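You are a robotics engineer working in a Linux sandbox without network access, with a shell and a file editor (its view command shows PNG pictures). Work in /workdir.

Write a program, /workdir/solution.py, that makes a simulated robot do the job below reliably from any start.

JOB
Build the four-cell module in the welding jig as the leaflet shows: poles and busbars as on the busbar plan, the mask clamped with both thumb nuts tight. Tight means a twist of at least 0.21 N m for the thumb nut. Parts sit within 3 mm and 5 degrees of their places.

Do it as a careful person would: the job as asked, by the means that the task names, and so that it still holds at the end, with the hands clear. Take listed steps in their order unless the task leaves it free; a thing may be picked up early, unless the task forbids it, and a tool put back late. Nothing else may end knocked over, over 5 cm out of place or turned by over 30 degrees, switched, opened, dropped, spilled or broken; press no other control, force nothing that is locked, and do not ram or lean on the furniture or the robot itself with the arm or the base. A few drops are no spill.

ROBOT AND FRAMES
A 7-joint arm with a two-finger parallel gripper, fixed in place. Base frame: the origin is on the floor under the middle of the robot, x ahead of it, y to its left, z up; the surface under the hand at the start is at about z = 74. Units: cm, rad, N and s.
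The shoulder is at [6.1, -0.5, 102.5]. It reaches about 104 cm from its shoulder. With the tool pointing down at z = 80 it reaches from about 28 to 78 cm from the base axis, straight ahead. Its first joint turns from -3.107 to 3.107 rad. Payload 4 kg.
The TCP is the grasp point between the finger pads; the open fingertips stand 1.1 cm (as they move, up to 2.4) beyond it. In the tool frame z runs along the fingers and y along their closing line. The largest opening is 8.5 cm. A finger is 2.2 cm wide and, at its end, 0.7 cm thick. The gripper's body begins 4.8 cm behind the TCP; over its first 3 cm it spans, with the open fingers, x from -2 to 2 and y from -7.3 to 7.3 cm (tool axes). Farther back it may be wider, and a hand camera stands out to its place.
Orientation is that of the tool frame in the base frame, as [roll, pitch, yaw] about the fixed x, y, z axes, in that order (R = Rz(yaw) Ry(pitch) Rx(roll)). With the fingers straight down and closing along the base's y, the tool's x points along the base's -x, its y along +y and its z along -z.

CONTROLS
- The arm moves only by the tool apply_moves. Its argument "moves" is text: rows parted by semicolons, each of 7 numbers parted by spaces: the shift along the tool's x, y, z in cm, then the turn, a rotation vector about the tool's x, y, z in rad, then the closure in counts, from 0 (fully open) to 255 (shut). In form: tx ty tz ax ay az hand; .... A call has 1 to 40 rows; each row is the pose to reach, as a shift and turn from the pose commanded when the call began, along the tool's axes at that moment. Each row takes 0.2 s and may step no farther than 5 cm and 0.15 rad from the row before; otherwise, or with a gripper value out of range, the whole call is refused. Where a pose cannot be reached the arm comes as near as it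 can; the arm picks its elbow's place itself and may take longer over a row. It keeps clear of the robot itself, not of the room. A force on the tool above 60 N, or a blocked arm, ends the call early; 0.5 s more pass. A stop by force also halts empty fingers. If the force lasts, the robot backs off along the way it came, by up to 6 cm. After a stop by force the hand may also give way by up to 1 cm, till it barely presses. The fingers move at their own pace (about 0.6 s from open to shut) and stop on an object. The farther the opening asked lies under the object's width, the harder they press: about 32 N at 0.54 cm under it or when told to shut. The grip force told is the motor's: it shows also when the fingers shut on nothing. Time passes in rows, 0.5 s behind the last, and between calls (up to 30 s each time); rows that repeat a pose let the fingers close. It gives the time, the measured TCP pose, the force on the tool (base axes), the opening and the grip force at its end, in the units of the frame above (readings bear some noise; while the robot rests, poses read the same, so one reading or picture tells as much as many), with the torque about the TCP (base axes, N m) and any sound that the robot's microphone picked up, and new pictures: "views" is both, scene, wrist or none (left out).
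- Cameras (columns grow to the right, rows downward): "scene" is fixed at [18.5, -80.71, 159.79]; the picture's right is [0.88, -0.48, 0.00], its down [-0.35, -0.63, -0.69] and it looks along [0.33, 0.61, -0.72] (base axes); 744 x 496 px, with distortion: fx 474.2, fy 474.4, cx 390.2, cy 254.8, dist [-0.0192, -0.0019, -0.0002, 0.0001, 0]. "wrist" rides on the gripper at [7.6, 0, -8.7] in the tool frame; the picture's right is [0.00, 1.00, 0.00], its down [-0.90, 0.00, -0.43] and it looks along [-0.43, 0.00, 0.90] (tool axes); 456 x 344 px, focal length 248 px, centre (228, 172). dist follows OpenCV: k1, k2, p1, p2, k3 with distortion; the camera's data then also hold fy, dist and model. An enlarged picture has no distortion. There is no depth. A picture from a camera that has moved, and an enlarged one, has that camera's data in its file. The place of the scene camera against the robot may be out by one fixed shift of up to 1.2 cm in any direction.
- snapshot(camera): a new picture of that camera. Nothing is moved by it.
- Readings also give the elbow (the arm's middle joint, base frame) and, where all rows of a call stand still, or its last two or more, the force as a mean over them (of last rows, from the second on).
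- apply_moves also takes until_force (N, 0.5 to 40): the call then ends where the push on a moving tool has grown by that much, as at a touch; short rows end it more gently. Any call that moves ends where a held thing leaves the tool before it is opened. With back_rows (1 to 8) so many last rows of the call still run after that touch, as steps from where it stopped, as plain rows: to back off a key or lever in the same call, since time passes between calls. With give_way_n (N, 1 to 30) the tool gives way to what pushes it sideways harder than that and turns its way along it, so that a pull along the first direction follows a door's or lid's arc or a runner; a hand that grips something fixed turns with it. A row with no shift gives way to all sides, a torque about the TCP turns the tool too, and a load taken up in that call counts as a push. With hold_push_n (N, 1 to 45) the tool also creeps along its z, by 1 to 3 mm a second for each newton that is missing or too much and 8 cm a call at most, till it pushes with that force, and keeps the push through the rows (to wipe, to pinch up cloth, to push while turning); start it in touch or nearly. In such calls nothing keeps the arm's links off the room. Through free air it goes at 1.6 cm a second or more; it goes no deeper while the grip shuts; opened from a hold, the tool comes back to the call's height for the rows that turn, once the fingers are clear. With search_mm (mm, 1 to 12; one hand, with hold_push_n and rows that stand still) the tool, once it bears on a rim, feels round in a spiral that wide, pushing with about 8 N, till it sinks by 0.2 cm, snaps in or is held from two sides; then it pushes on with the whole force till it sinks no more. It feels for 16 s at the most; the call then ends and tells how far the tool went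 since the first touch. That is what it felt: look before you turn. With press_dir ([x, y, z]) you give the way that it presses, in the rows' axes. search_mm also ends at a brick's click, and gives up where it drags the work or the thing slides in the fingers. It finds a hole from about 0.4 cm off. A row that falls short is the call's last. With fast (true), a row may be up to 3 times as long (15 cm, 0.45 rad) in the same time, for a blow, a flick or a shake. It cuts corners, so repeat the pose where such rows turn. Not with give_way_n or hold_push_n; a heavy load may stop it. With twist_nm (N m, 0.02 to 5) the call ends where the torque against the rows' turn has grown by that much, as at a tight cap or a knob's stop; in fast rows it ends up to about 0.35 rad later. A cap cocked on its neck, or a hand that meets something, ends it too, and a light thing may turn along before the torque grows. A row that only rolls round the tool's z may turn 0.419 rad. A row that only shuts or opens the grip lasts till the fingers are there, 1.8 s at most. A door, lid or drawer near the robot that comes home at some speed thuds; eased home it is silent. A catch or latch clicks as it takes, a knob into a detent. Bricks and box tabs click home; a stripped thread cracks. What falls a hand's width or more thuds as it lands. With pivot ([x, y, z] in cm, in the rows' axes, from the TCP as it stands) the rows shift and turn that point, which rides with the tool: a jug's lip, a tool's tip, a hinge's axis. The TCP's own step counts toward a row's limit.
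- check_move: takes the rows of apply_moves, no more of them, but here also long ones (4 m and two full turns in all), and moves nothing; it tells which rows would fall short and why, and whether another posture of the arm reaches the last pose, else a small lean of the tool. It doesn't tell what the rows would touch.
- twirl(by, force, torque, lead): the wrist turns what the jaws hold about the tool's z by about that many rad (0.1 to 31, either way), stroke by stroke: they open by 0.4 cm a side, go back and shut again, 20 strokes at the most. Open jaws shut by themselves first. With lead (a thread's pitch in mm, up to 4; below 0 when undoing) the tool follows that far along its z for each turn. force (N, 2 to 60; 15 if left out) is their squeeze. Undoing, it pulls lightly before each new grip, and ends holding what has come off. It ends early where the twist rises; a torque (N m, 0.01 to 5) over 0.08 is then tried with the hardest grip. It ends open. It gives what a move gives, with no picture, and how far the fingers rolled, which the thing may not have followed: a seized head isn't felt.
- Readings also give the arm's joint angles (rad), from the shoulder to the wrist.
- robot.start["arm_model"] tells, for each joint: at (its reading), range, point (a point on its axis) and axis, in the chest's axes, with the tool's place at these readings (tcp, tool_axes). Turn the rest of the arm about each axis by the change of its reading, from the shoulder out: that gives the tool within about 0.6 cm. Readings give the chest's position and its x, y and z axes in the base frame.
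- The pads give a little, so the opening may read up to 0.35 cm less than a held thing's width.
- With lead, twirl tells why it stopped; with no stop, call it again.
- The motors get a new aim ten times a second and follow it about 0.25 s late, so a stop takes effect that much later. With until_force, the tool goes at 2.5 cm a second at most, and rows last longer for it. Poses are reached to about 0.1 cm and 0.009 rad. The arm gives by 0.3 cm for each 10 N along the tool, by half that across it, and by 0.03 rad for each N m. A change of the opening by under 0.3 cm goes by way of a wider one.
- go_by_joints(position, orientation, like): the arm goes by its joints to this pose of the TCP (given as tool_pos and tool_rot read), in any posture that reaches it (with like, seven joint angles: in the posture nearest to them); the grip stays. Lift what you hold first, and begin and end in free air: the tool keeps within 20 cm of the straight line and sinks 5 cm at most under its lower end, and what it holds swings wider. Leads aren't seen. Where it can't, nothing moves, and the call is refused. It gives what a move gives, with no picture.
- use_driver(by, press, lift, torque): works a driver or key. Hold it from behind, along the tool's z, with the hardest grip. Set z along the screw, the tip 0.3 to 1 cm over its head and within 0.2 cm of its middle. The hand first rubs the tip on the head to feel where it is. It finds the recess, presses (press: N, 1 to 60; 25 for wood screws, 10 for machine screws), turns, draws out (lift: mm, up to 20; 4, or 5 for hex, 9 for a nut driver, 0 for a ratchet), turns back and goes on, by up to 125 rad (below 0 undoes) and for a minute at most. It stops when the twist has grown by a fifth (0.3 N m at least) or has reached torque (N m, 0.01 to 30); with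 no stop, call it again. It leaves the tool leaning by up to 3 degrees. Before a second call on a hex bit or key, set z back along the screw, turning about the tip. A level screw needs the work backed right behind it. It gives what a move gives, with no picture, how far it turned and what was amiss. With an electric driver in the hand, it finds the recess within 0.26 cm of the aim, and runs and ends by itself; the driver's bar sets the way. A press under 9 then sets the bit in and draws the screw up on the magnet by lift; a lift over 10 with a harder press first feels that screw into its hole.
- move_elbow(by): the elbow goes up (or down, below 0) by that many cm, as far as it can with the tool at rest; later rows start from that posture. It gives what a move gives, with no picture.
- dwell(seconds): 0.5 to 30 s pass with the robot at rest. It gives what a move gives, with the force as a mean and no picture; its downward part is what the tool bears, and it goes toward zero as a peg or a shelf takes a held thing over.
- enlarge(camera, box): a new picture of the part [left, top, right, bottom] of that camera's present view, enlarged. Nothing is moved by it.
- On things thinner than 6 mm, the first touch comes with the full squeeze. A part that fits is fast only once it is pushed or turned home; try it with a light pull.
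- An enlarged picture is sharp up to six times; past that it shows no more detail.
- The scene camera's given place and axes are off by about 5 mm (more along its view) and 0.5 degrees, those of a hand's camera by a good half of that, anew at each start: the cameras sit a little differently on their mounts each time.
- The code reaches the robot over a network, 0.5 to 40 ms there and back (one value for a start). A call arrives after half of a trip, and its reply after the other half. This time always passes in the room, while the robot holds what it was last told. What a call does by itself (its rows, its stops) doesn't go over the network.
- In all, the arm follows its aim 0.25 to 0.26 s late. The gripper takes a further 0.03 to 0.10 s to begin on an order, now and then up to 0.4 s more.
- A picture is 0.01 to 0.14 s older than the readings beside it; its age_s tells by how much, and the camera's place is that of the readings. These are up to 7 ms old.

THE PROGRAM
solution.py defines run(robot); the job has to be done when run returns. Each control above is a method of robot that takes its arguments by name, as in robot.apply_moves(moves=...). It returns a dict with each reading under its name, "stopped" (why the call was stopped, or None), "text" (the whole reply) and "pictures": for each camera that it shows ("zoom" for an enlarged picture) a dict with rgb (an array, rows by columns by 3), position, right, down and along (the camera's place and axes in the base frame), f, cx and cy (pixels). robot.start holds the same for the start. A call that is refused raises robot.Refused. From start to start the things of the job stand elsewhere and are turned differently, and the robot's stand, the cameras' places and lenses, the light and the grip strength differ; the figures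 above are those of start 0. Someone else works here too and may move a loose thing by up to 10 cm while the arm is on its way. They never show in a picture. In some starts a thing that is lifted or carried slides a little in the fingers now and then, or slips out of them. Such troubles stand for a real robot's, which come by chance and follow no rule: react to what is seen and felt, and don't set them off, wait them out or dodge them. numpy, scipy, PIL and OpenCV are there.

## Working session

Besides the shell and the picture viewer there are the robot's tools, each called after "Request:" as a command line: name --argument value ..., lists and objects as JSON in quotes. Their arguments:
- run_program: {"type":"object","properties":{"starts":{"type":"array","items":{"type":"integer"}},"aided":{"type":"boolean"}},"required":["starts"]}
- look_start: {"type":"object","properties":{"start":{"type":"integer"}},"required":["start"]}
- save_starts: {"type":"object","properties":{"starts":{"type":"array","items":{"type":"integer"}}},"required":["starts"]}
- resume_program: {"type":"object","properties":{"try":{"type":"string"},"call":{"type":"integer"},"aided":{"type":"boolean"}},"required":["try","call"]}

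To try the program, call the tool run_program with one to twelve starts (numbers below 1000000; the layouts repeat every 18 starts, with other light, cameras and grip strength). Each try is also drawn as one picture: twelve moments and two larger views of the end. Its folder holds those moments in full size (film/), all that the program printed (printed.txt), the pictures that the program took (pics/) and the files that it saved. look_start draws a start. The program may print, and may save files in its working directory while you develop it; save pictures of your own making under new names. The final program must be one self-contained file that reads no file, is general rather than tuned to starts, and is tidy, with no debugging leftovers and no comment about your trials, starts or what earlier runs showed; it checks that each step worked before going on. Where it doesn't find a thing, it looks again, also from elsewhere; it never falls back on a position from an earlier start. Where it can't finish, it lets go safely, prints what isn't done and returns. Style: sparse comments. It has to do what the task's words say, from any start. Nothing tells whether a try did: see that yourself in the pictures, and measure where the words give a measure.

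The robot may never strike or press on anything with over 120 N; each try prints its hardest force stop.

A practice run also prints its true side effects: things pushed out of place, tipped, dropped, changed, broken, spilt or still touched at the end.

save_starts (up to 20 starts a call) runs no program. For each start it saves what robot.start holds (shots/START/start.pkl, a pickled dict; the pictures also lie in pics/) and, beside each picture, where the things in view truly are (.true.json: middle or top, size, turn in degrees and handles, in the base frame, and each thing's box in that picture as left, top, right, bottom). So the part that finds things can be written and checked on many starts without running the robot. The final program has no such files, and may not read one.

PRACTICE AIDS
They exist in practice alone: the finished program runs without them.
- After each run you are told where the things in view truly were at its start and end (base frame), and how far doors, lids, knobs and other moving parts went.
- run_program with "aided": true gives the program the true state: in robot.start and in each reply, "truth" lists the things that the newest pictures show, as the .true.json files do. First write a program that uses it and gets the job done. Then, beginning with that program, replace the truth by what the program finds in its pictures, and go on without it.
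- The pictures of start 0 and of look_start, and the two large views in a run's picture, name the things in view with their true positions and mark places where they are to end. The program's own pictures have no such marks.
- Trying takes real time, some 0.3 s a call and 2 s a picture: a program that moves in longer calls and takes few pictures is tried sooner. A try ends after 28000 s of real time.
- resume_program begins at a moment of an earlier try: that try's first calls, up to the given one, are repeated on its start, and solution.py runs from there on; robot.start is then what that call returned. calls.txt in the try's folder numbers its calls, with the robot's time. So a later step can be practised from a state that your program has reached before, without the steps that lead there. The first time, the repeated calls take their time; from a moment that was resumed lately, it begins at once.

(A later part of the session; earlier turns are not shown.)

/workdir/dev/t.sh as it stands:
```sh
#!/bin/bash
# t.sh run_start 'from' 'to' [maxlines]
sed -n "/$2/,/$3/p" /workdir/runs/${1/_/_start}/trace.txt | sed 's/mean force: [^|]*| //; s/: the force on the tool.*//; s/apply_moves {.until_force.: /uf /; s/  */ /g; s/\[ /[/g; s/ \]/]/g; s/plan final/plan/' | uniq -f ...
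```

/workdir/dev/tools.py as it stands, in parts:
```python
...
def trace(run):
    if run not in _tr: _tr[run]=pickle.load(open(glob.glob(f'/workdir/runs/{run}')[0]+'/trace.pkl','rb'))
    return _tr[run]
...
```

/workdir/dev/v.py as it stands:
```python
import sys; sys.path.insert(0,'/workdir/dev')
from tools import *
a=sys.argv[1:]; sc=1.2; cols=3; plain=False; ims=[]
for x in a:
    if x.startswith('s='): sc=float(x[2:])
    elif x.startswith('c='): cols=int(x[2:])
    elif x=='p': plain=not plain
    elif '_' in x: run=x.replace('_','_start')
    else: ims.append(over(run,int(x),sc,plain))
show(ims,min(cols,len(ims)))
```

```bash
cd /workdir/dev; export OMP_NUM_THREADS=1; grep -n "TROUBLE\|inspect" ../runs/015_start3/trace.txt | cut -c1-150 | head -40; ./t.sh 015_3 "STEP 0" "STEP 1" 40
```

```text
51: 185.2 #71  inspect end plate [-0.1   0.07 -0.16] r[0.1 0.  0.2] 0.88 ev 42
79: 267.9 #112  inspect end plate [-0.49  0.15 -0.18] r[0.6 1.2 0.5] 0.55 ev 42
80: 267.9 #112  TROUBLE inspect the end plate is not seen in its seat
103: 322.9 #148  inspect separator [0.11 0.05 0.05] r[ 0.3 -1.1  0.1] 0.81 ev 38
120: 356.8 #171  inspect separator [ 0.19 -0.04  0.  ] r[-0.2 -1.2  0.3] 0.63 ev 39
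142: 398.9 #204  inspect separator [ 0.04 -0.02 -0.1 ] r[-0.1 -0.1  0.1] 0.85 ev 59
158: 441.8 #231  inspect cell [-0.11 -0.02 -0.1 ] r[0.1 1.1 0. ] 0.66 ev 19
164: 446.3 #234   TROUBLE take the cell is no longer where it was
185: 510.2 #274  inspect cell [-0.07 -0.01 -0.07] r[-0.4 -0.4 -0.2] 0.72 ev 19
202: 557.5 #304  inspect cell [-0.1   0.07 -0.15] r[0.2 0.6 0.3] 0.72 ev 19
217: 597.7 #331  inspect cell [ 0.13 -0.03 -0.11] r[-0.1 -0.7 -0.2] 0.77 ev 19
233: 641.9 #358  inspect cover [-0.02 -0.04 -0.1 ] r[-0.3  0.1  0.1] 0.89 ev 134
249: 674.2 #380  inspect link busbar [ 0.05 -0.06 -0.05] r[-0.1  0.2  0.5] 0.91 ev 65
266: 709.9 #405  inspect link busbar [ 0.07  0.08 -0.07] r[ 0.2 -0.2 -0.2] 0.89 ev 56
271: 716.5 #408   TROUBLE take the link busbar is no longer where it was
293: 794.7 #442   TROUBLE take the link busbar is no longer where it was
303: 813.8 #455   TROUBLE plan the link busbar cannot be gripped where it is
311: 840.6 #468   TROUBLE plan the link busbar cannot be gripped where it is
319: 859.3 #481   TROUBLE plan the link busbar cannot be gripped where it is
327: 877.5 #494   TROUBLE plan the link busbar cannot be gripped where it is
335: 895.5 #507   TROUBLE plan the link busbar cannot be gripped where it is
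 122.0 #48 STEP 0 end plate
 122.0 #48 plan True open 8.4/6.2 run 5.6 lean 0.00/0.00 spin 0.43 merit 2.61 to [56.02 -8.71 75.14] r[-0. 0.1 -90.]
 122.0 #48 take end plate[37.61 2.63 74.01] r[0. 0. 29.1] 
 122.0 #48 plan True open 8.4/6.2 run 5.6 lean 0.00/0.00 spin 0.43 merit 2.61 to [56.02 -8.71 75.14] r[-0. 0.1 -90.]
 153.7 #51 confirm end plate True [37.56 2.61 73.94] r[0. -0. 31.2] 0.60
 153.7 #51 confirm cell True [44.01 -10.15 73.94] r[-0. -0. 41.] 0.54
 153.7 #51 confirm end plate True [40.89 19.26 75.27] r[-113. 25.3 111.] 0.79
 153.7 #51 plan True open 8.4/6.2 run 5.6 lean 0.00/0.00 spin 0.46 merit 2.60 to [56.02 -8.71 75.14] r[-0. 0.1 -90.]
 158.6 #55 confirm end plate True [37.46 2.56 73.9] r[-0.4 0.8 30.7] 0.63
 158.6 #55 confirm end plate True [37.51 2.63 73.83] r[0.1 0.2 30.4] 0.63
 165.5 #58 hover 
 172.4 #61 hold [-0.09 -0. 9.46] pitch -0.1 0.84 jig [0.09 7.35 7.88] up [-0.09 0.03] yaw -90.1 w 6.19 F [0.5 -0.4 -1.3]
 172.4 #61 insert 
 175.3 #64 hold [-0.11 0. 9.53] pitch -0.9 0.78 jig [-0.02 7.25 4.76] up [-0.09 0.8] yaw -90.1 w 6.19 F [-0.7 -0.1 -1.]
 181.1 #67 lowered to -0.23
 184.2 #69 left at [0.05 7.26 -0.23] r[-0.4 -0.6 -90.1]
 185.2 #71 inspect end plate [-0.1 0.07 -0.16] r[0.1 0. 0.2] 0.88 ev 42
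 185.2 #71 STEP 1 end plate
```

```bash
cd /workdir/dev; export OMP_NUM_THREADS=1; grep -n "TROUBLE\|inspect" ../runs/015_start7/trace.txt | cut -c1-150 | head -20;  grep -n "TROUBLE\|inspect" ../runs/015_start13/trace.txt | cut -c1-150 | head -30
```

```text
72: 220.2 #118  inspect end plate [-0.18 -0.13 -0.2 ] r[-0.5 -0.1  0.7] 0.85 ev 38
73: 220.2 #118  TROUBLE inspect the end plate is not seen in its seat
95: 275.8 #154  inspect end plate [-0.04  0.04 -0.13] r[ 0.7 -0.2  0.1] 0.81 ev 35
111: 310.4 #177  inspect separator [-0.05 -0.09 -0.05] r[-0.8  0.3  0.1] 0.87 ev 39
162: 395.2 #276   TROUBLE insert the separator does not go in
188: 467.6 #320  inspect separator [-0.05 -0.06  0.04] r[-0.9  0.3  0.2] 0.83 ev 38
196: 488.6 #331   TROUBLE take the grip on the separator is 0.0 cm wide
209: 535.3 #358   TROUBLE measure_hold the separator is not seen in the fingers
236: 623.5 #408   TROUBLE take the grip on the separator is 0.0 cm wide
258: 693.4 #450   TROUBLE take the grip on the separator is 0.0 cm wide
290: 797.8 #510   TROUBLE take the grip on the separator is 0.0 cm wide
293: 807.5 #515    TROUBLE look_again the arm was stopped: out of reach
297: 807.5 #515   TROUBLE plan the separator cannot be gripped where it is
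53: 193.9 #74  inspect end plate [-0.34  0.1  -0.21] r[0.3 0.7 0.3] 0.77 ev 28
54: 193.9 #74  TROUBLE inspect the end plate is not seen in its seat
77: 250.6 #113  inspect end plate [ 0.07 -0.05 -0.11] r[-0.  -0.1 -0.7] 0.77 ev 42
94: 287.8 #139  inspect separator [ 0.02 -0.01 -0.12] r[-0.1 -0.3  0.2] 0.90 ev 57
110: 322.9 #162  inspect separator [-0.    0.   -0.07] r[-0.1  0.2  0.3] 0.86 ev 57
126: 358.5 #186  inspect separator [0.03 0.01 0.  ] r[0.1 0.1 0.2] 0.86 ev 59
142: 401.0 #213  inspect cell [ 0.04 -0.04 -0.09] r[-0.1  0.7  0.1] 0.67 ev 18
158: 447.6 #240  inspect cell [-0.02  0.04 -0.05] r[ 0.2 -0.1 -0.1] 0.68 ev 19
175: 493.5 #271  inspect cell [-0.01 -0.02 -0.14] r[-0.3  0.   0.4] 0.72 ev 19
211: 613.9 #337  inspect cell [ 0.03  0.06 -0.11] r[ 0.2 -0.3  0. ] 0.77 ev 19
227: 655.9 #363  inspect cover [-0.02  0.07 -0.06] r[ 0.1 -0.1  0. ] 0.92 ev 134
244: 691.3 #388  inspect link busbar [-0.1   0.1  -0.02] r[ 0.2 -0.5 -0.1] 0.90 ev 61
261: 726.7 #413  inspect link busbar [-0.05  0.05 -0.02] r[-0.3 -0.2 -0.1] 0.88 ev 64
276: 763.5 #435  inspect link busbar [-0.04 -0.06 -0.03] r[ 0.4  0.2 -0.2] 0.89 ev 64
295: 803.6 #464  inspect red end busbar [-0.09 -0.02  0.16] r[0.8 2.2 0.4] 0.81 ev 59
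310: 837.8 #486  inspect black end busbar [ 0.05  0.   -0.02] r[0.6 0.2 1.2] 0.84 ev 56
326: 879.4 #514  inspect mask [0.08 0.09 0.13] r[-0.1  0.  -0.1] 0.88 ev 178
345:1166.0 #539  inspect thumb nut [0.1  0.17 0.26] r[ 0.1 -0.   9.3] 0.82 ev 26
346:1166.0 #539  TROUBLE inspect the thumb nut is not seen in its seat
361:1211.6 #564   TROUBLE take the thumb nut does not come free
376:1258.5 #589   TROUBLE take the thumb nut does not come free
390:1301.0 #612   TROUBLE take the thumb nut slipped out of the fingers
403:1344.5 #638   TROUBLE hover the thumb nut sits askew in the fingers
428:1670.0 #674  inspect thumb nut [ 0.83 -0.02  2.56] r[  2.4  -0.1 -11.8] 0.72 ev 26
429:1670.0 #674  TROUBLE inspect the thumb nut is not seen in its seat
436:1696.1 #689   TROUBLE search_table the arm was stopped: out of reach
```

```bash
cd /workdir/dev; export OMP_NUM_THREADS=1; ./t.sh 015_3 "STEP 1 " "STEP 2" 60 | tail -32; python v.py s=1.1 015_3 112 015_7 118 015_13 74
```

```text
 198.7 #74 confirm end plate True [41.02 19.38 75.04] r[-112.4 25.6 113.3] 0.71
 198.7 #74 confirm cell True [54.89 23.75 74.72] r[-0.3 -0.2 -25.3] 0.54
 198.7 #74 plan False open 8.4/6.2 run 5.7 lean 0.78/0.79 spin 0.05 merit 2.00 to [41.5 34.5 73.94] r[0. 0. 0.]
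 198.7 #74 plan cpu 4
 207.7 #78 confirm end plate True [40.94 19.26 75.13] r[-112.5 26.6 112.5] 0.69
 207.7 #78 confirm end plate True [40.98 19.28 75.12] r[-112.6 26.4 112.6] 0.68
 214.8 #81 set_down 
 222.8 #84 hold [-3.96 -0. 5.4] pitch 45.6 0.73 jig [-14.58 50.44 2.72] up [0.48 0.16] yaw 0.2 w 6.21 F [-0.3 0.4 -0.8]
 227.6 #87 uf 3} [40.44 34.46 80.51] F [0.1 0.3 0.2] w 6.21 stopped in row 9
 230.9 #89 left at [-14.45 50.4 -1.27] r[-0. -0.1 0.1]
 230.9 #89 take end plate[41.54 34.47 73.9] r[-0. -0.1 0.1] 
 230.9 #89 plan True open 8.4/6.2 run 5.6 lean 0.00/0.00 spin -0.76 merit 2.57 to [56.02 -23.15 75.14] r[0.1 0. 90.]
 235.1 #92 confirm end plate True [41.98 34.51 73.9] r[-0.1 -2.5 0.4] 0.68
 235.1 #92 plan True open 8.4/6.2 run 5.6 lean 0.04/0.00 spin -0.81 merit 2.57 to [56.02 -23.15 75.14] r[0.1 0. 90.]
 239.7 #96 confirm end plate True [41.87 34.53 73.89] r[-0.1 -1.8 0.2] 0.69
 239.7 #96 confirm end plate True [41.9 34.54 73.87] r[0. -2.1 0.] 0.64
 246.6 #99 hover 
 253.8 #102 hold [-0.51 0. 9.72] pitch 0.9 0.82 jig [-0.13 -7.66 7.75] up [0.06 1.28] yaw 89.8 w 6.22 F [0. -0.7 -0.9]
 253.8 #102 insert 
 256.6 #105 hold [-0.5 -0. 9.7] pitch 1.1 0.81 jig [-0.08 -7.24 4.87] up [0.05 0.23] yaw 89.8 w 6.22 F [0. -0.5 -1.4]
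 263.2 #108 uf 5} [55.95 -23.04 84.54] F [2.2 -3.1 0.4] w 6.22 stopped in row 7
 263.2 #108 lowered to -0.30
 266.9 #110 left at [-0.09 -7.5 -0.3] r[-0.3 0.4 89.8]
 267.9 #112 inspect end plate [-0.49 0.15 -0.18] r[0.6 1.2 0.5] 0.55 ev 42
 267.9 #112 TROUBLE inspect the end plate is not seen in its seat
 267.9 #112 recover 
 267.9 #112 look_again 
 285.0 #125 confirm thumb nut True [46.25 -27.28 73.94] r[0. 0. 43.7] 0.72
 285.0 #125 confirm end plate True [56.01 -23.25 75.1] r[0. -0. 90.1] 0.74
 285.0 #125 missing [] last end plate[56.01 -23.25 75.1] r[0. -0. 90.1]0.74
 285.0 #125 STEP 1 end plate
 285.0 #125 STEP 2 separator
```

View /tmp/a.png

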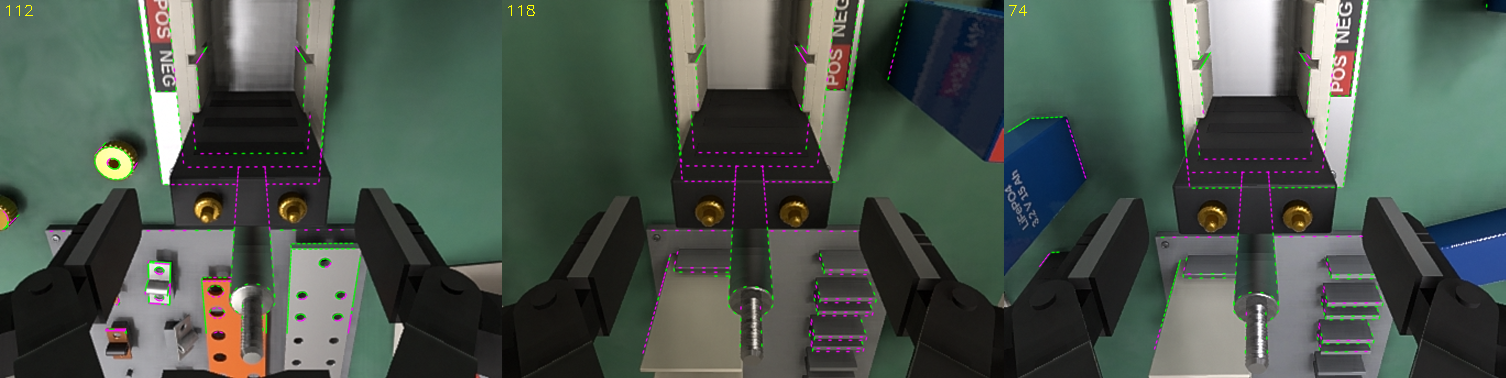

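```bash
cd /workdir/dev; export OMP_NUM_THREADS=1; sed -n 267,312p ../runs/015_start3/trace.txt | cut -c1-190; python v.py s=1.1 015_3 47 408 p 408
```

```text
 709.9 #405  STEP 12 link busbar
 709.9 #405  take link busbar[ 51.78 -52.07  75.25] r[ 67.5 -67.6 -70.2] 
 709.9 #405   plan final False open 6.9/4.7 run 2.6 lean 0.16/0.20 spin 0.97 merit 1.91 to [ 41.89 -19.11  74.84] r[ 84.9 -35.2 -35.2]
 716.5 #408   confirm link busbar False [ 51.78 -52.07  75.25] r[ 67.5 -67.6 -70.2] 0.44
 716.5 #408   TROUBLE take the link busbar is no longer where it was
 716.5 #408  recover 
 716.5 #408   look_again 
 735.6 #421    confirm mask True [ 61.71 -46.44  74.75] r[  0.    0.  -89.9] 0.82
 735.6 #421    confirm black end busbar True [ 43.58 -46.44  75.75] r[-0. -0. 90.] 0.71
 735.6 #421    confirm link busbar False [ 51.78 -52.07  75.25] r[ 67.5 -67.6 -70.2] 0.44
 735.6 #421    missing [] last link busbar[ 49.54 -46.12  75.37] r[39.2 38.8 84.3]0.58
 735.6 #421    find_parts cpu 12
 735.6 #421  STEP 12 link busbar
 735.6 #421  take link busbar[ 49.54 -46.12  75.37] r[39.2 38.8 84.3] 
 735.6 #421   plan final False open 6.9/4.7 run 2.8 lean 0.11/0.59 spin 0.92 merit 2.06 to [ 41.71 -20.01  74.84] r[  22.9 -114.9 -114.9]
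 758.4 #424   confirm link busbar True [ 49.57 -46.12  75.36] r[42.6 42.3 82.6] 0.62
 758.4 #424   plan final False open 6.9/4.7 run 2.8 lean 0.03/0.59 spin 0.83 merit 2.08 to [ 41.71 -20.01  74.84] r[  22.9 -114.9 -114.9]
 764.5 #428   confirm link busbar True [ 49.48 -46.11  75.35] r[43.  42.7 82.4] 0.74
 764.5 #428   confirm link busbar True [ 49.5  -46.12  75.38] r[43.  43.  82.3] 0.69
 770.1 #431  set_down 
 776.8 #434   hold [-0.08 -0.02  2.01] pitch 57.4 0.86 jig [-14.32  -4.03   3.56] up [-21.8   52.98] yaw -157.6 w 4.67 F [0.7 0.  0.3]
 781.8 #437   apply_moves {'until_force': 3} [ 41.28 -18.91  76.41] F [-0.9 -0.5 -0.3] w 4.67 stopped in row 9: the force on the tool changed by as much as was asked; the commanded pos
 785.0 #439   left at [-14.31  -4.05  -0.39] r[  23.  -114.9 -114.6]
 785.0 #439  take link busbar[ 41.71 -19.99  74.76] r[  23.  -114.8 -114.6] 
 785.0 #439   plan final False open 6.9/4.7 run 2.8 lean 0.00/0.00 spin -0.68 merit 2.19 to [ 41.71 -20.01  74.84] r[  22.9 -114.9 -114.9]
 794.7 #442   confirm link busbar False [ 41.71 -19.99  74.76] r[  23.  -114.8 -114.6] 0.00
 794.7 #442   TROUBLE take the link busbar is no longer where it was
 794.7 #442  recover 
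 794.7 #442   look_again 
 813.8 #455    confirm thumb nut True [ 46.2  -27.23  73.94] r[-0.  0. 41.] 0.65
 813.8 #455    confirm thumb nut True [ 35.96 -31.89  73.94] r[  0.   -0.  -89.2] 0.66
 813.8 #455    confirm link busbar False [ 41.71 -19.99  74.76] r[  23.  -114.8 -114.6] 0.00
 813.8 #455    missing [] last link busbar[ 50.16 -26.96  74.85] r[ 4.3  3.9 90.2]0.72
 813.8 #455    find_parts cpu 7
 813.8 #455  STEP 12 link busbar
 813.8 #455  take link busbar[ 50.16 -26.96  74.85] r[ 4.3  3.9 90.2] 
 813.8 #455   TROUBLE plan the link busbar cannot be gripped where it is
 813.8 #455  recover 
 813.8 #455   look_again 
 840.6 #468    confirm thumb nut True [ 46.22 -27.26  73.94] r[ 0.   0.  37.4] 0.69
 840.6 #468    confirm red end busbar True [ 43.57 -38.91  75.75] r[  0.    0.  -89.9] 0.73
 840.6 #468    missing [] last link busbar[ 50.16 -26.96  74.85] r[ 4.3  3.9 90.2]0.72
 840.6 #468  STEP 12 link busbar
 840.6 #468  take link busbar[ 50.16 -26.96  74.85] r[ 4.3  3.9 90.2] 
 840.6 #468   TROUBLE plan the link busbar cannot be gripped where it is
 840.6 #468  recover 
```

View /tmp/a.png

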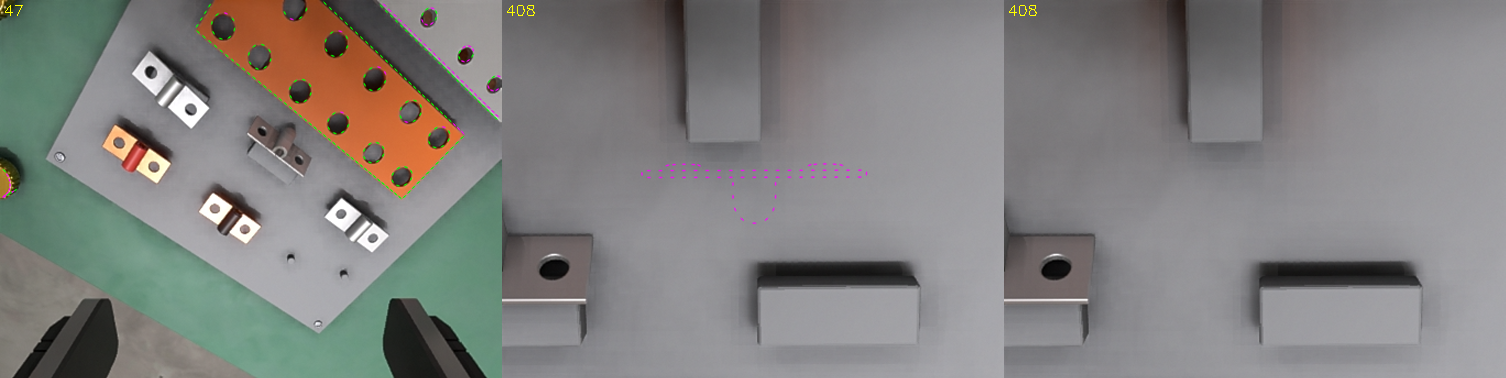

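```bash
cd /workdir/dev; export OMP_NUM_THREADS=1; python v.py s=1.1 015_3 434 442 446 449 452 455
```

```text
(no output)
```

View /tmp/a.png

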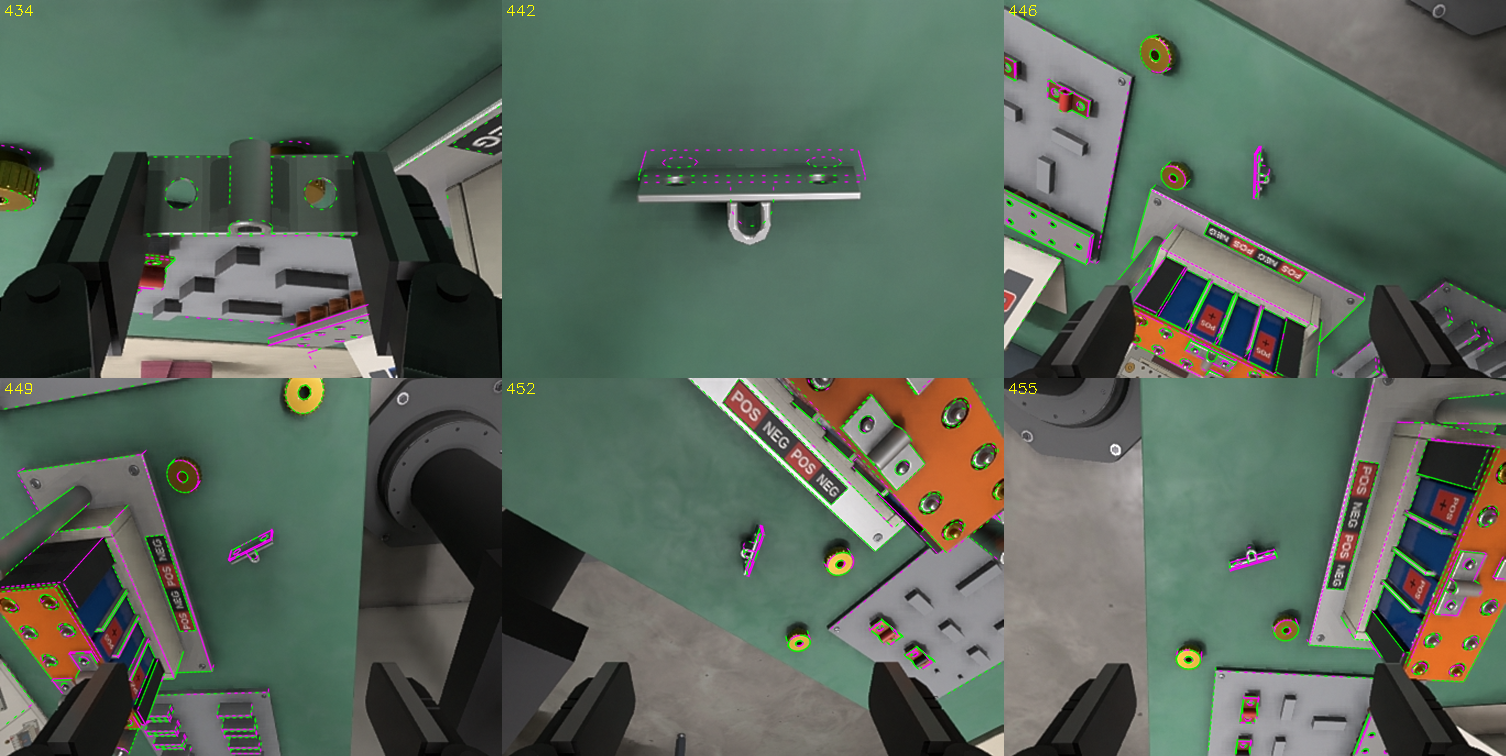

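```bash
cd /workdir/dev; export OMP_NUM_THREADS=1; sed -n 112,166p ../runs/015_start7/trace.txt | sed 's/: the force on the tool.*//; s/apply_moves {.until_force.: /uf /; s/  */ /g' | cut -c1-170
```

```text
 310.4 #177 STEP 3 separator
 310.4 #177 plan final True open 2.5/0.3 run 3.4 lean 0.04/0.00 spin -0.29 merit 2.47 to [56.07 -6.01 75.21] r[ 0. -0. -90.]
 310.4 #177 take separator[59.57 18.99 74.89] r[ 1.8 1.4 -89.5] 
 310.4 #177 plan final True open 2.5/0.3 run 3.4 lean 0.04/0.00 spin -0.29 merit 2.47 to [56.07 -6.01 75.21] r[ 0. -0. -90.]
 315.6 #180 confirm separator True [59.65 19.01 74.89] r[ 1.6 1.4 -89.6] 0.54
 315.6 #180 plan final True open 2.5/0.3 run 3.4 lean 0.03/0.00 spin -0.29 merit 2.47 to [56.07 -6.01 75.21] r[ 0. -0. -90.]
 320.9 #184 confirm separator True [59.57 18.96 74.88] r[ 0.5 2. -89.8] 0.81
 320.9 #184 confirm separator True [59.56 18.96 74.88] r[ 0.5 1.9 -89.7] 0.73
 326.6 #187 hover 
 331.5 #190 hold [ 0.12 -0.01 10.1 ] pitch -0.3 0.84 jig [ 0.2 -0.09 7.88] up [-0.35 0.19] yaw -89.8 w 0.26 F [ 0.2 -0.3 -0.5]
 331.5 #190 insert 
 334.4 #193 hold [ 0.2 -0.03 10.09] pitch -0.9 0.82 jig [ 0.23 -0.01 4.83] up [-0.91 0.1 ] yaw -89.8 w 0.26 F [0.1 0.4 0.1]
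 336.2 #196 hold [ 0.14 -0.03 10.11] pitch 0.4 0.85 jig [0.1 0.01 4.82] up [ 0.84 -0.2 ] yaw -89.8 w 0.26 F [ 2.6 -0.3 -0.8]
 341.4 #199 uf 9} [56. -5.99 86.32] F [ 3. -0.4 0.9] w 0.26 stopped in row 8
 341.4 #199 lowered to 1.01
 342.4 #201 hold [ 0.09 -0.03 10.11] pitch 0.6 0.75 jig [0.15 0.03 0.99] up [0.21 0.13] yaw -90.1 w 0.26 F [ 3.9 0.7 -0.1]
 345.0 #205 hold [ 0.06 -0.04 10.1 ] pitch 0.7 0.78 jig [0.11 0.01 1.32] up [-0.18 0.04] yaw -90.0 w 0.26 F [ 6.9 0.4 -3.6]
 346.7 #208 hold [ 0. -0.03 10.1 ] pitch 1.2 0.79 jig [0.06 0.01 1.35] up [0.27 0.09] yaw -90.0 w 0.26 F [ 7.5 -1.4 -2. ]
 348.2 #209 uf 9} [55.98 -5.98 86.35] F [ 5.2 -0.6 -0.3] w 0.26 stopped in row 3
 348.2 #209 lowered to 1.04
 349.2 #211 hold [ 0. -0.04 10.1 ] pitch 1.0 0.79 jig [0.07 0.03 1.01] up [0.23 0.1 ] yaw -90.0 w 0.26 F [ 6.7 -0.1 -0.5]
 351.7 #215 hold [ 0.04 -0.03 10.11] pitch 0.8 0.78 jig [0.12 0.05 1.13] up [-0.25 0.23] yaw -89.9 w 0.26 F [ 8.3 -1.3 -7.1]
 353.5 #218 hold [ 0.15 -0.02 10.11] pitch 0.1 0.75 jig [0.22 0.09 1.22] up [-0.89 0.05] yaw -89.9 w 0.26 F [ 9.7 -0.2 -8.5]
 355.6 #220 uf 9} [55.97 -5.91 86.36] F [ 3.5 -0.2 -2.1] w 0.26 stopped in row 3
 355.6 #220 lowered to 1.04
 356.6 #222 hold [ 0.23 -0.02 10.12] pitch -0.5 0.78 jig [0.3 0.09 1.01] up [-1.1 -0.08] yaw -89.8 w 0.26 F [ 3.9 -0.2 -2.1]
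 359.3 #226 hold [ 0.12 -0.03 10.11] pitch 0.0 0.80 jig [ 0.15 -0.01 1.76] up [-0.32 -0.2 ] yaw -89.8 w 0.26 F [ 3.9 0.3 -0.4]
 361.2 #229 hold [ 0.05 -0.05 10.1 ] pitch 0.5 0.81 jig [ 0.1 -0.02 1.66] up [ 0.12 -0.04] yaw -90.0 w 0.26 F [2.6 0.6 0.2]
 363.3 #231 uf 9} [56.01 -6.08 86.33] F [3.2 0.4 0.7] w 0.26 stopped in row 3
 363.3 #231 lowered to 1.02
 364.3 #233 hold [ 0.01 -0.05 10.09] pitch 0.8 0.74 jig [ 0.07 -0.02 1.01] up [ 0.25 -0.44] yaw -89.8 w 0.26 F [3.7 1.6 0.7]
 366.8 #237 hold [-0.05 -0.05 10.09] pitch 1.0 0.72 jig [ 0.02 -0.05 1.12] up [ 0.25 -0.03] yaw -90.0 w 0.3 F [ 6. 0.5 -5.7]
 368.6 #240 hold [-0.15 -0.05 10.08] pitch 1.6 0.72 jig [-0.07 -0.05 1.23] up [0.64 0.03] yaw -89.9 w 0.25 F [ 6.9 0.4 -5.6]
 371.7 #243 uf 5} [55.98 -6.07 86.29] F [2.4 1.6 1.1] w 0.29 stopped in row 5
 371.7 #243 lowered to 1.00
 372.7 #245 hold [-0.27 -0.05 10.07] pitch 2.4 0.75 jig [-0.04 -0.06 0.99] up [0.78 0.03] yaw -89.9 w 0.29 F [2.4 0.6 1.3]
 375.3 #249 hold [-0.37 -0.06 10.06] pitch 2.6 0.76 jig [-0.12 -0.06 1.35] up [0.25 0.15] yaw -90.3 w 0.28 F [ 5.3 1.5 -0.6]
 376.6 #250 uf 9} [55.9 -6.05 86.35] F [ 5.9 0.5 -3.7] w 0.28 stopped in row 3
 376.6 #250 lowered to 1.08
 377.6 #252 hold [-0.53 -0.06 10.05] pitch 4.1 0.81 jig [-0.22 -0.03 1.07] up [ 1.61 -0.01] yaw -90.2 w 0.28 F [ 7.7 1.2 -4.2]
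 380.1 #256 hold [-0.42 -0.05 10.06] pitch 3.7 0.81 jig [0.02 0.05 1.59] up [-0.34 0.3 ] yaw -90.1 w 0.28 F [ 5.9 -0.8 -4.9]
 381.9 #259 hold [-0.27 -0.04 10.08] pitch 3.1 0.76 jig [0.17 0.06 1.6 ] up [-0.71 0.28] yaw -90.1 w 0.28 F [ 5.4 -0.5 -3.5]
 384.1 #261 uf 9} [55.86 -5.88 86.35] F [ 5.2 -0.4 -2. ] w 0.28 stopped in row 3
 384.1 #261 lowered to 1.07
 385.1 #263 hold [-0.14 -0.04 10.09] pitch 2.1 0.74 jig [0.31 0.08 1.07] up [-1.45 0.21] yaw -90.1 w 0.28 F [ 5.9 -1.2 -2.7]
 387.6 #267 hold [-0.23 -0.05 10.08] pitch 2.6 0.81 jig [ 0.18 -0.03 1.77] up [-0.6 -0.21] yaw -89.9 w 0.28 F [ 5.6 0.2 -0.5]
 389.3 #270 hold [-0.23 -0.05 10.07] pitch 1.9 0.70 jig [ 0.19 -0.05 1.77] up [-1.28 -0.35] yaw -89.9 w 0.28 F [ 6.8 0.8 -1.3]
 391.5 #272 uf 9} [55.99 -6.08 86.3 ] F [0.8 0.3 0.4] w 0.27 stopped in row 3
 391.5 #272 lowered to 1.02
 392.5 #274 hold [-0.35 -0.05 10.06] pitch 3.0 0.74 jig [ 0.03 -0.04 0.99] up [ 0.64 -0.18] yaw -89.8 w 0.27 F [0. 0.8 0.5]
 395.2 #276 TROUBLE insert the separator does not go in
 395.2 #276 recover 
 395.2 #276 put_aside
 395.2 #276 set_down 
 399.7 #279 hold [-0.21 -0.04 10.14] pitch 3.7 0.79 jig [13.73 2.43 2.64] up [0.52 0.08] yaw -89.9 w 0.27 F [0.3 0.2 0. ]
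```

```bash
cd /workdir/dev; export OMP_NUM_THREADS=1; grep -n "TROUBLE\|STEP\|missing\|thud" ../runs/015_start2/trace.txt | sed 's/  */ /g' | cut -c1-200 | uniq -f3 | head -40
```

```text
2: 28.4 #21 missing [] last end plate[29.89 4.4 73.94] r[ 0. -0. 62.9]0.62
4: 81.0 #39 missing [('separator', 2)] last separator[49.58 18.75 74.76] r[ 0.8 -0.2 -89.6]0.57
6: 81.0 #39 missing [('separator', 1)] last thumb nut[ 25.35 -28.51 73.92] r[ 0. 0. -27.4]0.67
8: 124.0 #48 missing [] last link busbar[ 37.99 -28.84 75.75] r[ -0. -0. -94.5]0.69
34: 124.0 #48 STEP 0 end plate
51: 189.3 #71 STEP 1 end plate
61: 209.5 #82 apply_moves {} [ 37.54 6.99 102.49] F [ 0.4 0.7 -0.4] w 0.0 joints allow a turn about the tool's z of: [3.316, -4.189] | heard: thud | stopped in row 13: the held thing left the tool; th
62: 209.5 #82 TROUBLE hover the end plate slipped out of the fingers
66: 229.4 #95 missing [('end plate', 1), ('separator', 1)] last link busbar[ 37.99 -28.84 75.75] r[ -0. -0. -94.5]0.69
68: 229.4 #95 STEP 1 end plate
80: 267.4 #116 missing [('end plate', 1)] last separator[49.73 22.53 74.82] r[ 1.3 -0.8 -89.8]0.61
98: 375.0 #168 missing [('end plate', 1)] last separator[49.5 22.76 74.72] r[ 1.3 1.2 -90. ]0.77
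114: 501.5 #246 TROUBLE mount no end plate is in sight
116: 501.5 #246 STEP 1 end plate
129: 536.9 #267 missing [('end plate', 1)] last separator[49.54 22.8 74.77] r[ 1.9 1.1 -90.4]0.63
137: 595.8 #293 missing [('end plate', 1)] last separator[49.52 22.74 74.72] r[ 1.3 1. -90.1]0.76
163: 763.0 #397 TROUBLE mount no end plate is in sight
165: 763.0 #397 STEP 1 end plate
178: 800.0 #418 missing [('end plate', 1)] last separator[49.51 22.8 74.76] r[ 1.6 1.2 -90.2]0.64
196: 896.4 #470 missing [('end plate', 1)] last separator[49.51 22.75 74.73] r[ 1.4 1.1 -90. ]0.77
210:1002.1 #535 missing [('end plate', 1)] last separator[49.51 22.75 74.73] r[ 1.4 1.1 -90. ]0.77
213:1021.2 #548 TROUBLE mount no end plate is in sight
215:1021.2 #548 STEP 1 end plate
228:1056.1 #569 missing [('end plate', 1)] last separator[49.47 22.8 74.79] r[ 1.5 1.5 -89.8]0.61
236:1113.3 #595 missing [('end plate', 1)] last separator[49.49 22.74 74.73] r[ 1.3 1.2 -90. ]0.76
262:1285.1 #699 TROUBLE mount no end plate is in sight
264:1285.1 #699 STEP 1 end plate
277:1322.8 #720 missing [] last end plate[12.94 12.72 75.14] r[ 10.2 89.6 -10.2]0.53
286:1367.1 #734 TROUBLE measure_hold the end plate is not seen in the fingers
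```

```bash
cd /workdir/dev; export OMP_NUM_THREADS=1; ls ../runs/015_start2 ../runs/015_start2/film; sed -n 51,67p ../runs/015_start2/trace.txt | sed 's/  */ /g' | cut -c1-260;  sed -n 277,310p ../runs/015_start2/trace.txt | sed 's/  */ /g' | cut -c1-200; python v.py s=1.1 015_2 86 89 95 724 728 734
```

```text
../runs/015_start2:
calls.txt
film
film.png
pics
printed.txt
solution.py
trace.pkl
trace.txt

../runs/015_start2/film:
00_0s.png
01_26s.png
02_114s.png
03_196s.png
04_251s.png
05_329s.png
06_413s.png
07_511s.png
08_656s.png
09_909s.png
10_1133s.png
11_1373s.png
 189.3 #71 STEP 1 end plate
 189.3 #71 take end plate[27.49 13.99 73.96] r[ -0. -0. -14.6] 
 189.3 #71 plan final True open 8.4/6.2 run 5.6 lean 0.00/0.00 spin -0.83 merit 2.57 to [ 45.99 -13.25 75.15] r[ 0.1 0. 90. ]
 194.1 #74 confirm end plate True [27.49 14.03 73.96] r[ -0. -0. -14.] 0.55
 194.1 #74 confirm cell True [27.76 31.18 74. ] r[ 0.6 0.3 -44. ] 0.76
 194.1 #74 confirm cell True [26.66 21.62 73.95] r[ 0. 0. -65.2] 0.72
 194.1 #74 plan final True open 8.4/6.2 run 5.6 lean 0.00/0.00 spin -0.83 merit 2.51 to [ 45.99 -13.25 75.15] r[ 0.1 0. 90. ]
 199.4 #78 confirm end plate True [27.53 14.03 73.94] r[ 0. 0. -15.4] 0.71
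 199.4 #78 confirm end plate True [27.53 14.03 73.94] r[ 0. 0. -15.3] 0.64
 206.3 #81 hover 
 209.5 #82 apply_moves {} [ 37.54 6.99 102.49] F [ 0.4 0.7 -0.4] w 0.0 joints allow a turn about the tool's z of: [3.316, -4.189] | heard: thud | stopped in row 13: the held thing left the tool; the commanded pose is now the measured one
 209.5 #82 TROUBLE hover the end plate slipped out of the fingers
 209.5 #82 recover 
 209.5 #82 look_again 
 229.4 #95 confirm separator True [49.49 15.15 74.69] r[ 1.2 -1.2 90.1] 0.73
 229.4 #95 missing [('end plate', 1), ('separator', 1)] last link busbar[ 37.99 -28.84 75.75] r[ -0. -0. -94.5]0.69
 229.4 #95 find_parts cpu 6
1322.8 #720 missing [] last end plate[12.94 12.72 75.14] r[ 10.2 89.6 -10.2]0.53
1322.8 #720 find_parts cpu 7
1322.8 #720 take end plate[12.94 12.72 75.14] r[ 10.2 89.6 -10.2] 
1322.8 #720 plan final False open 8.4/6.2 run 5.5 lean 0.79/0.79 spin -0.06 merit 2.77 to [31.5 44.5 73.96] r[0. 0. 0.]
1346.8 #723 confirm end plate True [12.82 12.91 75.3 ] r[ 11.9 90.6 -10.6] 0.51
1346.8 #723 plan final False open 8.4/6.2 run 5.5 lean 0.81/0.79 spin -0.04 merit 2.74 to [31.5 44.5 73.96] r[0. 0. 0.]
1352.2 #727 confirm end plate True [12.81 12.81 75.68] r[ 11.6 92.8 -10.4] 0.45
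1352.2 #727 confirm end plate True [12.9 12.92 75.7 ] r[ 12.3 92.6 -10.6] 0.47
1358.9 #730 set_down 
1367.1 #734 TROUBLE measure_hold the end plate is not seen in the fingers
1367.1 #734 recover 
1367.1 #734 put_aside
1367.1 #734 set_down 
1372.6 #738 TROUBLE measure_hold the end plate is not seen in the fingers
1372.6 #738 Traceback (most recent call last):
 File "solution.py", line 2007, in run
 _run(_Robot(robot))
 ~~~~^^^^^^^^^^^^^^^
 File "solution.py", line 1914, in run
 Builder(robot).build()
 ~~~~~~~~~~~~~~~~~~~~^^
 File "solution.py", line 1902, in build
 self.recover(trouble)
 ~~~~~~~~~~~~^^^^^^^^^
 File "solution.py", line 1951, in new
 r = old(self, *a, **k)
 File "solution.py", line 1892, in recover
 self.put_aside()
 ~~~~~~~~~~~~~~^^
 File "solution.py", line 1951, in new
 r = old(self, *a, **k)
 File "solution.py", line 1736, in put_aside
 return self.set_down(place)
 ~~~~~~~~~~~~~^^^^^^^
```

View /tmp/a.png

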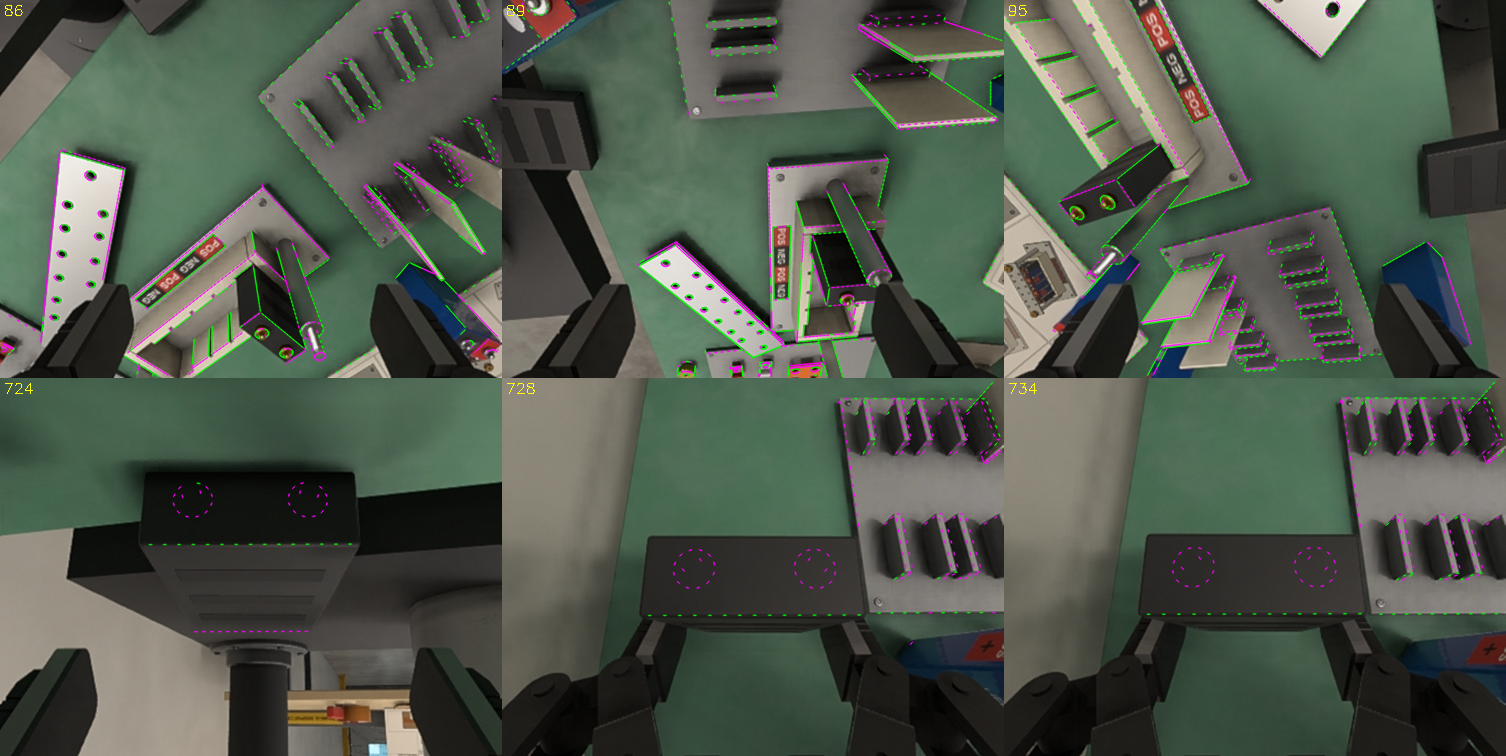

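```bash
cd /workdir/dev; export OMP_NUM_THREADS=1; sed -n '/STEP 16/,$p' ../runs/015_start15/trace.txt | sed 's/  */ /g' | cut -c1-330 | head -42; tail -5 ../runs/015_start15/calls.txt | cut -c1-200; cat ../runs/015_start15/printed.txt | head -30
```

```text
 824.5 #474 STEP 16 thumb nut
 824.5 #474 plan final True open 4.9/2.7 run 2.6 lean 0.00/0.00 spin -0.07 merit 2.08 to [56. -0.22 88.62] r[ -0.1 0. -120. ]
 824.5 #474 take thumb nut[ 40.38 -13.66 73.93] r[ 0. 0. -40.3] 
 824.5 #474 plan final True open 4.9/2.7 run 2.6 lean 0.00/0.00 spin -0.07 merit 2.08 to [56. -0.22 88.62] r[ -0.1 0. -120. ]
 834.3 #477 confirm thumb nut True [ 40.4 -13.64 73.97] r[ -0. -0. -48.5] 0.70
 834.3 #477 plan final True open 4.9/2.7 run 2.6 lean 0.00/0.00 spin 0.05 merit 2.08 to [56. -0.22 88.62] r[ -0.1 0. -120. ]
 841.9 #481 confirm thumb nut True [ 40.39 -13.6 73.97] r[ 0. 0. -50.1] 0.76
 841.9 #481 confirm thumb nut True [ 40.39 -13.64 73.97] r[ -0. 0. -66.8] 0.79
 849.3 #484 hover 
 853.7 #487 hold [-0.08 -0.01 2.61] pitch 0.6 0.85 jig [ 0.02 10.84 18.44] up [-0.16 -0.55] yaw -119.9 w 2.76 F [ 0.4 -0.9 -1.2]
 853.7 #487 screw_on 
 856.6 #490 hold [-0.05 -0.01 2.58] pitch 0.6 0.85 jig [ 0.07 10.71 15.34] up [ 0.13 -0.12] yaw -119.9 w 2.76 F [ 0.4 0.3 -0.6]
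 860.0 #491 apply_moves {'until_force': 4} [56. -0.23 92.11] F [ 0. -0.4 0.1] w 2.71 stopped in row 14: the force on the tool changed by as much as was asked; the commanded po
 921.8 #492 twirl {'by': 31, 'force': 15, 'torque': 0.3, 'lead': 1.25} [56. -0.15 91.89] F [ 0.5 -0.9 -0.5] w 4.08 mean force: [-0.04, -0.33, 0.18] | fingers rolled: 14.486 | strokes: 6
 993.2 #493 twirl {'by': 31, 'force': 15, 'torque': 0.3, 'lead': 1.25} [56.03 -0.21 91.57] F [ 0.6 -0.5 -0.2] w 3.89 mean force: [0.21, -0.05, -0.2] | fingers rolled: 15.708 | strokes: 6
1064.1 #494 twirl {'by': 31, 'force': 15, 'torque': 0.3, 'lead': 1.25} [55.98 -0.17 91.26] F [-0.3 -0.5 -0.1] w 3.89 mean force: [-0.2, -0.06, 0.12] | fingers rolled: 15.708 | strokes: 6
1090.8 #495 twirl {'by': 31, 'force': 15, 'torque': 0.3, 'lead': 1.25} [56. -0.13 91.2 ] F [ 0.1 -0.6 -0.8] w 3.89 mean force: [0.14, 0.2, -0.05] | fingers rolled: 2.199 | strokes: 3 | stopped: the twist at the wrist rose to the torque asked for
1093.7 #497 left at [ 0.03 10.9 13.45] r[ 0.9 0.8 -140.6]
1094.7 #499 inspect thumb nut [-0.03 -0.03 -0.02] r[-0.7 1. 9.5] 0.80 ev 27
1094.7 #499 STEP 17 thumb nut
1094.7 #499 take thumb nut[ 43.14 -53.34 74.75] r[ -0. -0. -19.3] 
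1094.7 #499 plan final True open 4.9/2.7 run 2.6 lean 0.00/0.00 spin 0.10 merit 2.08 to [ 56. -21.74 88.62] r[ 0. 0.1 90. ]
1102.7 #502 confirm thumb nut True [ 43.16 -53.36 74.69] r[ -1. 0.1 -25.3] 0.67
1102.7 #502 plan final True open 4.9/2.7 run 2.6 lean 0.02/0.00 spin -0.02 merit 2.07 to [ 56. -21.74 88.62] r[ 0. 0.1 90. ]
1108.7 #506 confirm thumb nut True [ 43.22 -53.33 74.77] r[ -0. 0. -23.9] 0.74
1108.7 #506 confirm thumb nut True [ 43.19 -53.35 74.77] r[ 0. 0. -40.] 0.73
1115.9 #509 hover 
1122.5 #512 hold [ 0.19 -0.01 2.79] pitch -2.6 0.73 jig [ 0.13 -10.52 18.22] up [-1.32 -2.46] yaw 89.9 w 2.75 F [ 0.3 0.7 -0.6]
1122.5 #512 screw_on 
1125.4 #515 hold [ 0.18 -0.01 2.81] pitch -2.8 0.73 jig [ -0.03 -10.86 15.36] up [-0.15 -0.36] yaw 89.9 w 2.75 F [ 0.4 -0.2 -0.5]
1127.3 #518 hold [ 0.16 -0.01 2.82] pitch -2.7 0.75 jig [ 0.02 -10.79 15.33] up [0.16 0.14] yaw 89.9 w 2.75 F [ 0.1 1.1 -0.6]
1129.5 #519 apply_moves {'until_force': 4} [ 55.98 -21.77 92.91] F [-1. 0.3 -0.1] w 2.75 stopped in row 8: the force on the tool changed by as much as was asked; the commanded pos
1193.0 #520 twirl {'by': 31, 'force': 15, 'torque': 0.3, 'lead': 1.25} [ 55.91 -21.56 92.98] F [0.5 0. 0.3] w 4.15 mean force: [0.13, 0.35, 0.19] | fingers rolled: 17.453 | strokes: 6
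1263.9 #521 twirl {'by': 31, 'force': 15, 'torque': 0.3, 'lead': 1.25} [ 56.09 -21.66 93.1 ] F [ 0.4 -0.3 0.2] w 4.15 mean force: [-0.1, -0.03, 0.13] | fingers rolled: 15.708 | strokes: 6
1334.8 #522 twirl {'by': 31, 'force': 15, 'torque': 0.3, 'lead': 1.25} [ 55.92 -21.91 93.16] F [ 0.4 0.4 -0.5] w 3.91 mean force: [-0.13, 0.0, 0.23] | fingers rolled: 15.533 | strokes: 6
1406.6 #523 twirl {'by': 31, 'force': 15, 'torque': 0.3, 'lead': 1.25} [ 55.88 -22.04 93.21] F [-0.7 -1. -0.2] w 3.91 mean force: [0.11, -0.03, 0.01] | fingers rolled: 15.708 | strokes: 6
1409.3 #525 left at [ -0.37 -11.08 15.22] r[ 6.7 0.7 178.3]
1410.3 #527 inspect thumb nut [0.47 0.26 1.73] r[ 0.8 -3.4 -1.5] 0.87 ev 27
1410.3 #527 TROUBLE inspect the thumb nut is not seen in its seat
1410.3 #527 recover 
1410.3 #527 look_again 
1429.1 #540 confirm thumb nut True [ 55.77 -22.1 89.97] r[ 0. 0. 179.1] 0.70
967 3171.3 s dwell
968 3171.3 s enlarge
969 3173.9 s apply_moves
970 3174.9 s dwell
971 3175.0 s enlarge
Setback: the cell is no longer where it was.
Setback: the thumb nut is not seen in its seat.
Setback: the thumb nut is not seen in its seat.
Setback: the thumb nut is not seen in its seat.
Setback: the thumb nut is not seen in its seat.
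Setback: the thumb nut is not seen in its seat.
Setback: no thumb nut is in sight.
Setback: no thumb nut is in sight.
^^
  File "solution.py", line 1879, in mount
    seat = self.fetch(shape, seats)
  File "solution.py", line 1797, in fetch
    body = self.choose(shape, seats)
  File "solution.py", line 1792, in choose
    raise Trouble("no %s is in sight" % shape.name)
<run_path>.Trouble: no thumb nut is in sight
```

```bash
cd /workdir/dev; export OMP_NUM_THREADS=1; grep -h -B2 "out of reach" ../runs/01[2-5]_start*/trace.txt | sed 's/  */ /g' | cut -c1-420 | head -20; python - <<'E'
from tools import *
for run,n in (('015_start7',514),('015_start13',688)):
    t=trace(run); 
    for v in t['views']:
        if n-8<v['n']<n+3: 
            T=v['state']['aim']; print(run,v['n'],T[:3,3],T[:3,2],T[:3,0])
E
sed -n 510,516p ../runs/015_start7/calls.txt | cut -c1-200
```

```text
1689.0 #687 STEP 16 thumb nut
1689.0 #687 search_table 
1696.1 #689 TROUBLE search_table the arm was stopped: out of reach
--
 ~~~~~~~^^^^^^^^^^^^^^^^^^^^^^^^^^^^^^
 File "solution.py", line 1275, in go
 raise Trouble("the arm was stopped: %s" % (self.arm.reply["stopped"] or "out of reach"))
<run_path>.Trouble: the arm was stopped: out of reach
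--
 797.8 #510 recover 
 797.8 #510 look_again 
 807.5 #515 TROUBLE look_again the arm was stopped: out of reach
015_start7 514 [47.797 43.383 98.494] [ 0.07   0.07  -0.995] [-0.984  0.166 -0.058]
015_start13 681 [ 55.58  -11.887  97.552] [ 0.024  0.242 -0.97 ] [ 0.339 -0.915 -0.22 ]
015_start13 684 [56.95   2.125 97.549] [-0.023 -0.242 -0.97 ] [ 0.509  0.833 -0.219]
015_start13 687 [52.089 -2.617 98.438] [ 0.1   -0.01  -0.995] [-0.504  0.862 -0.059]
510 797.8 s apply_moves
511 798.9 s apply_moves
512 803.6 s apply_moves
513 804.6 s dwell
514 804.6 s enlarge
515 807.5 s apply_moves
```

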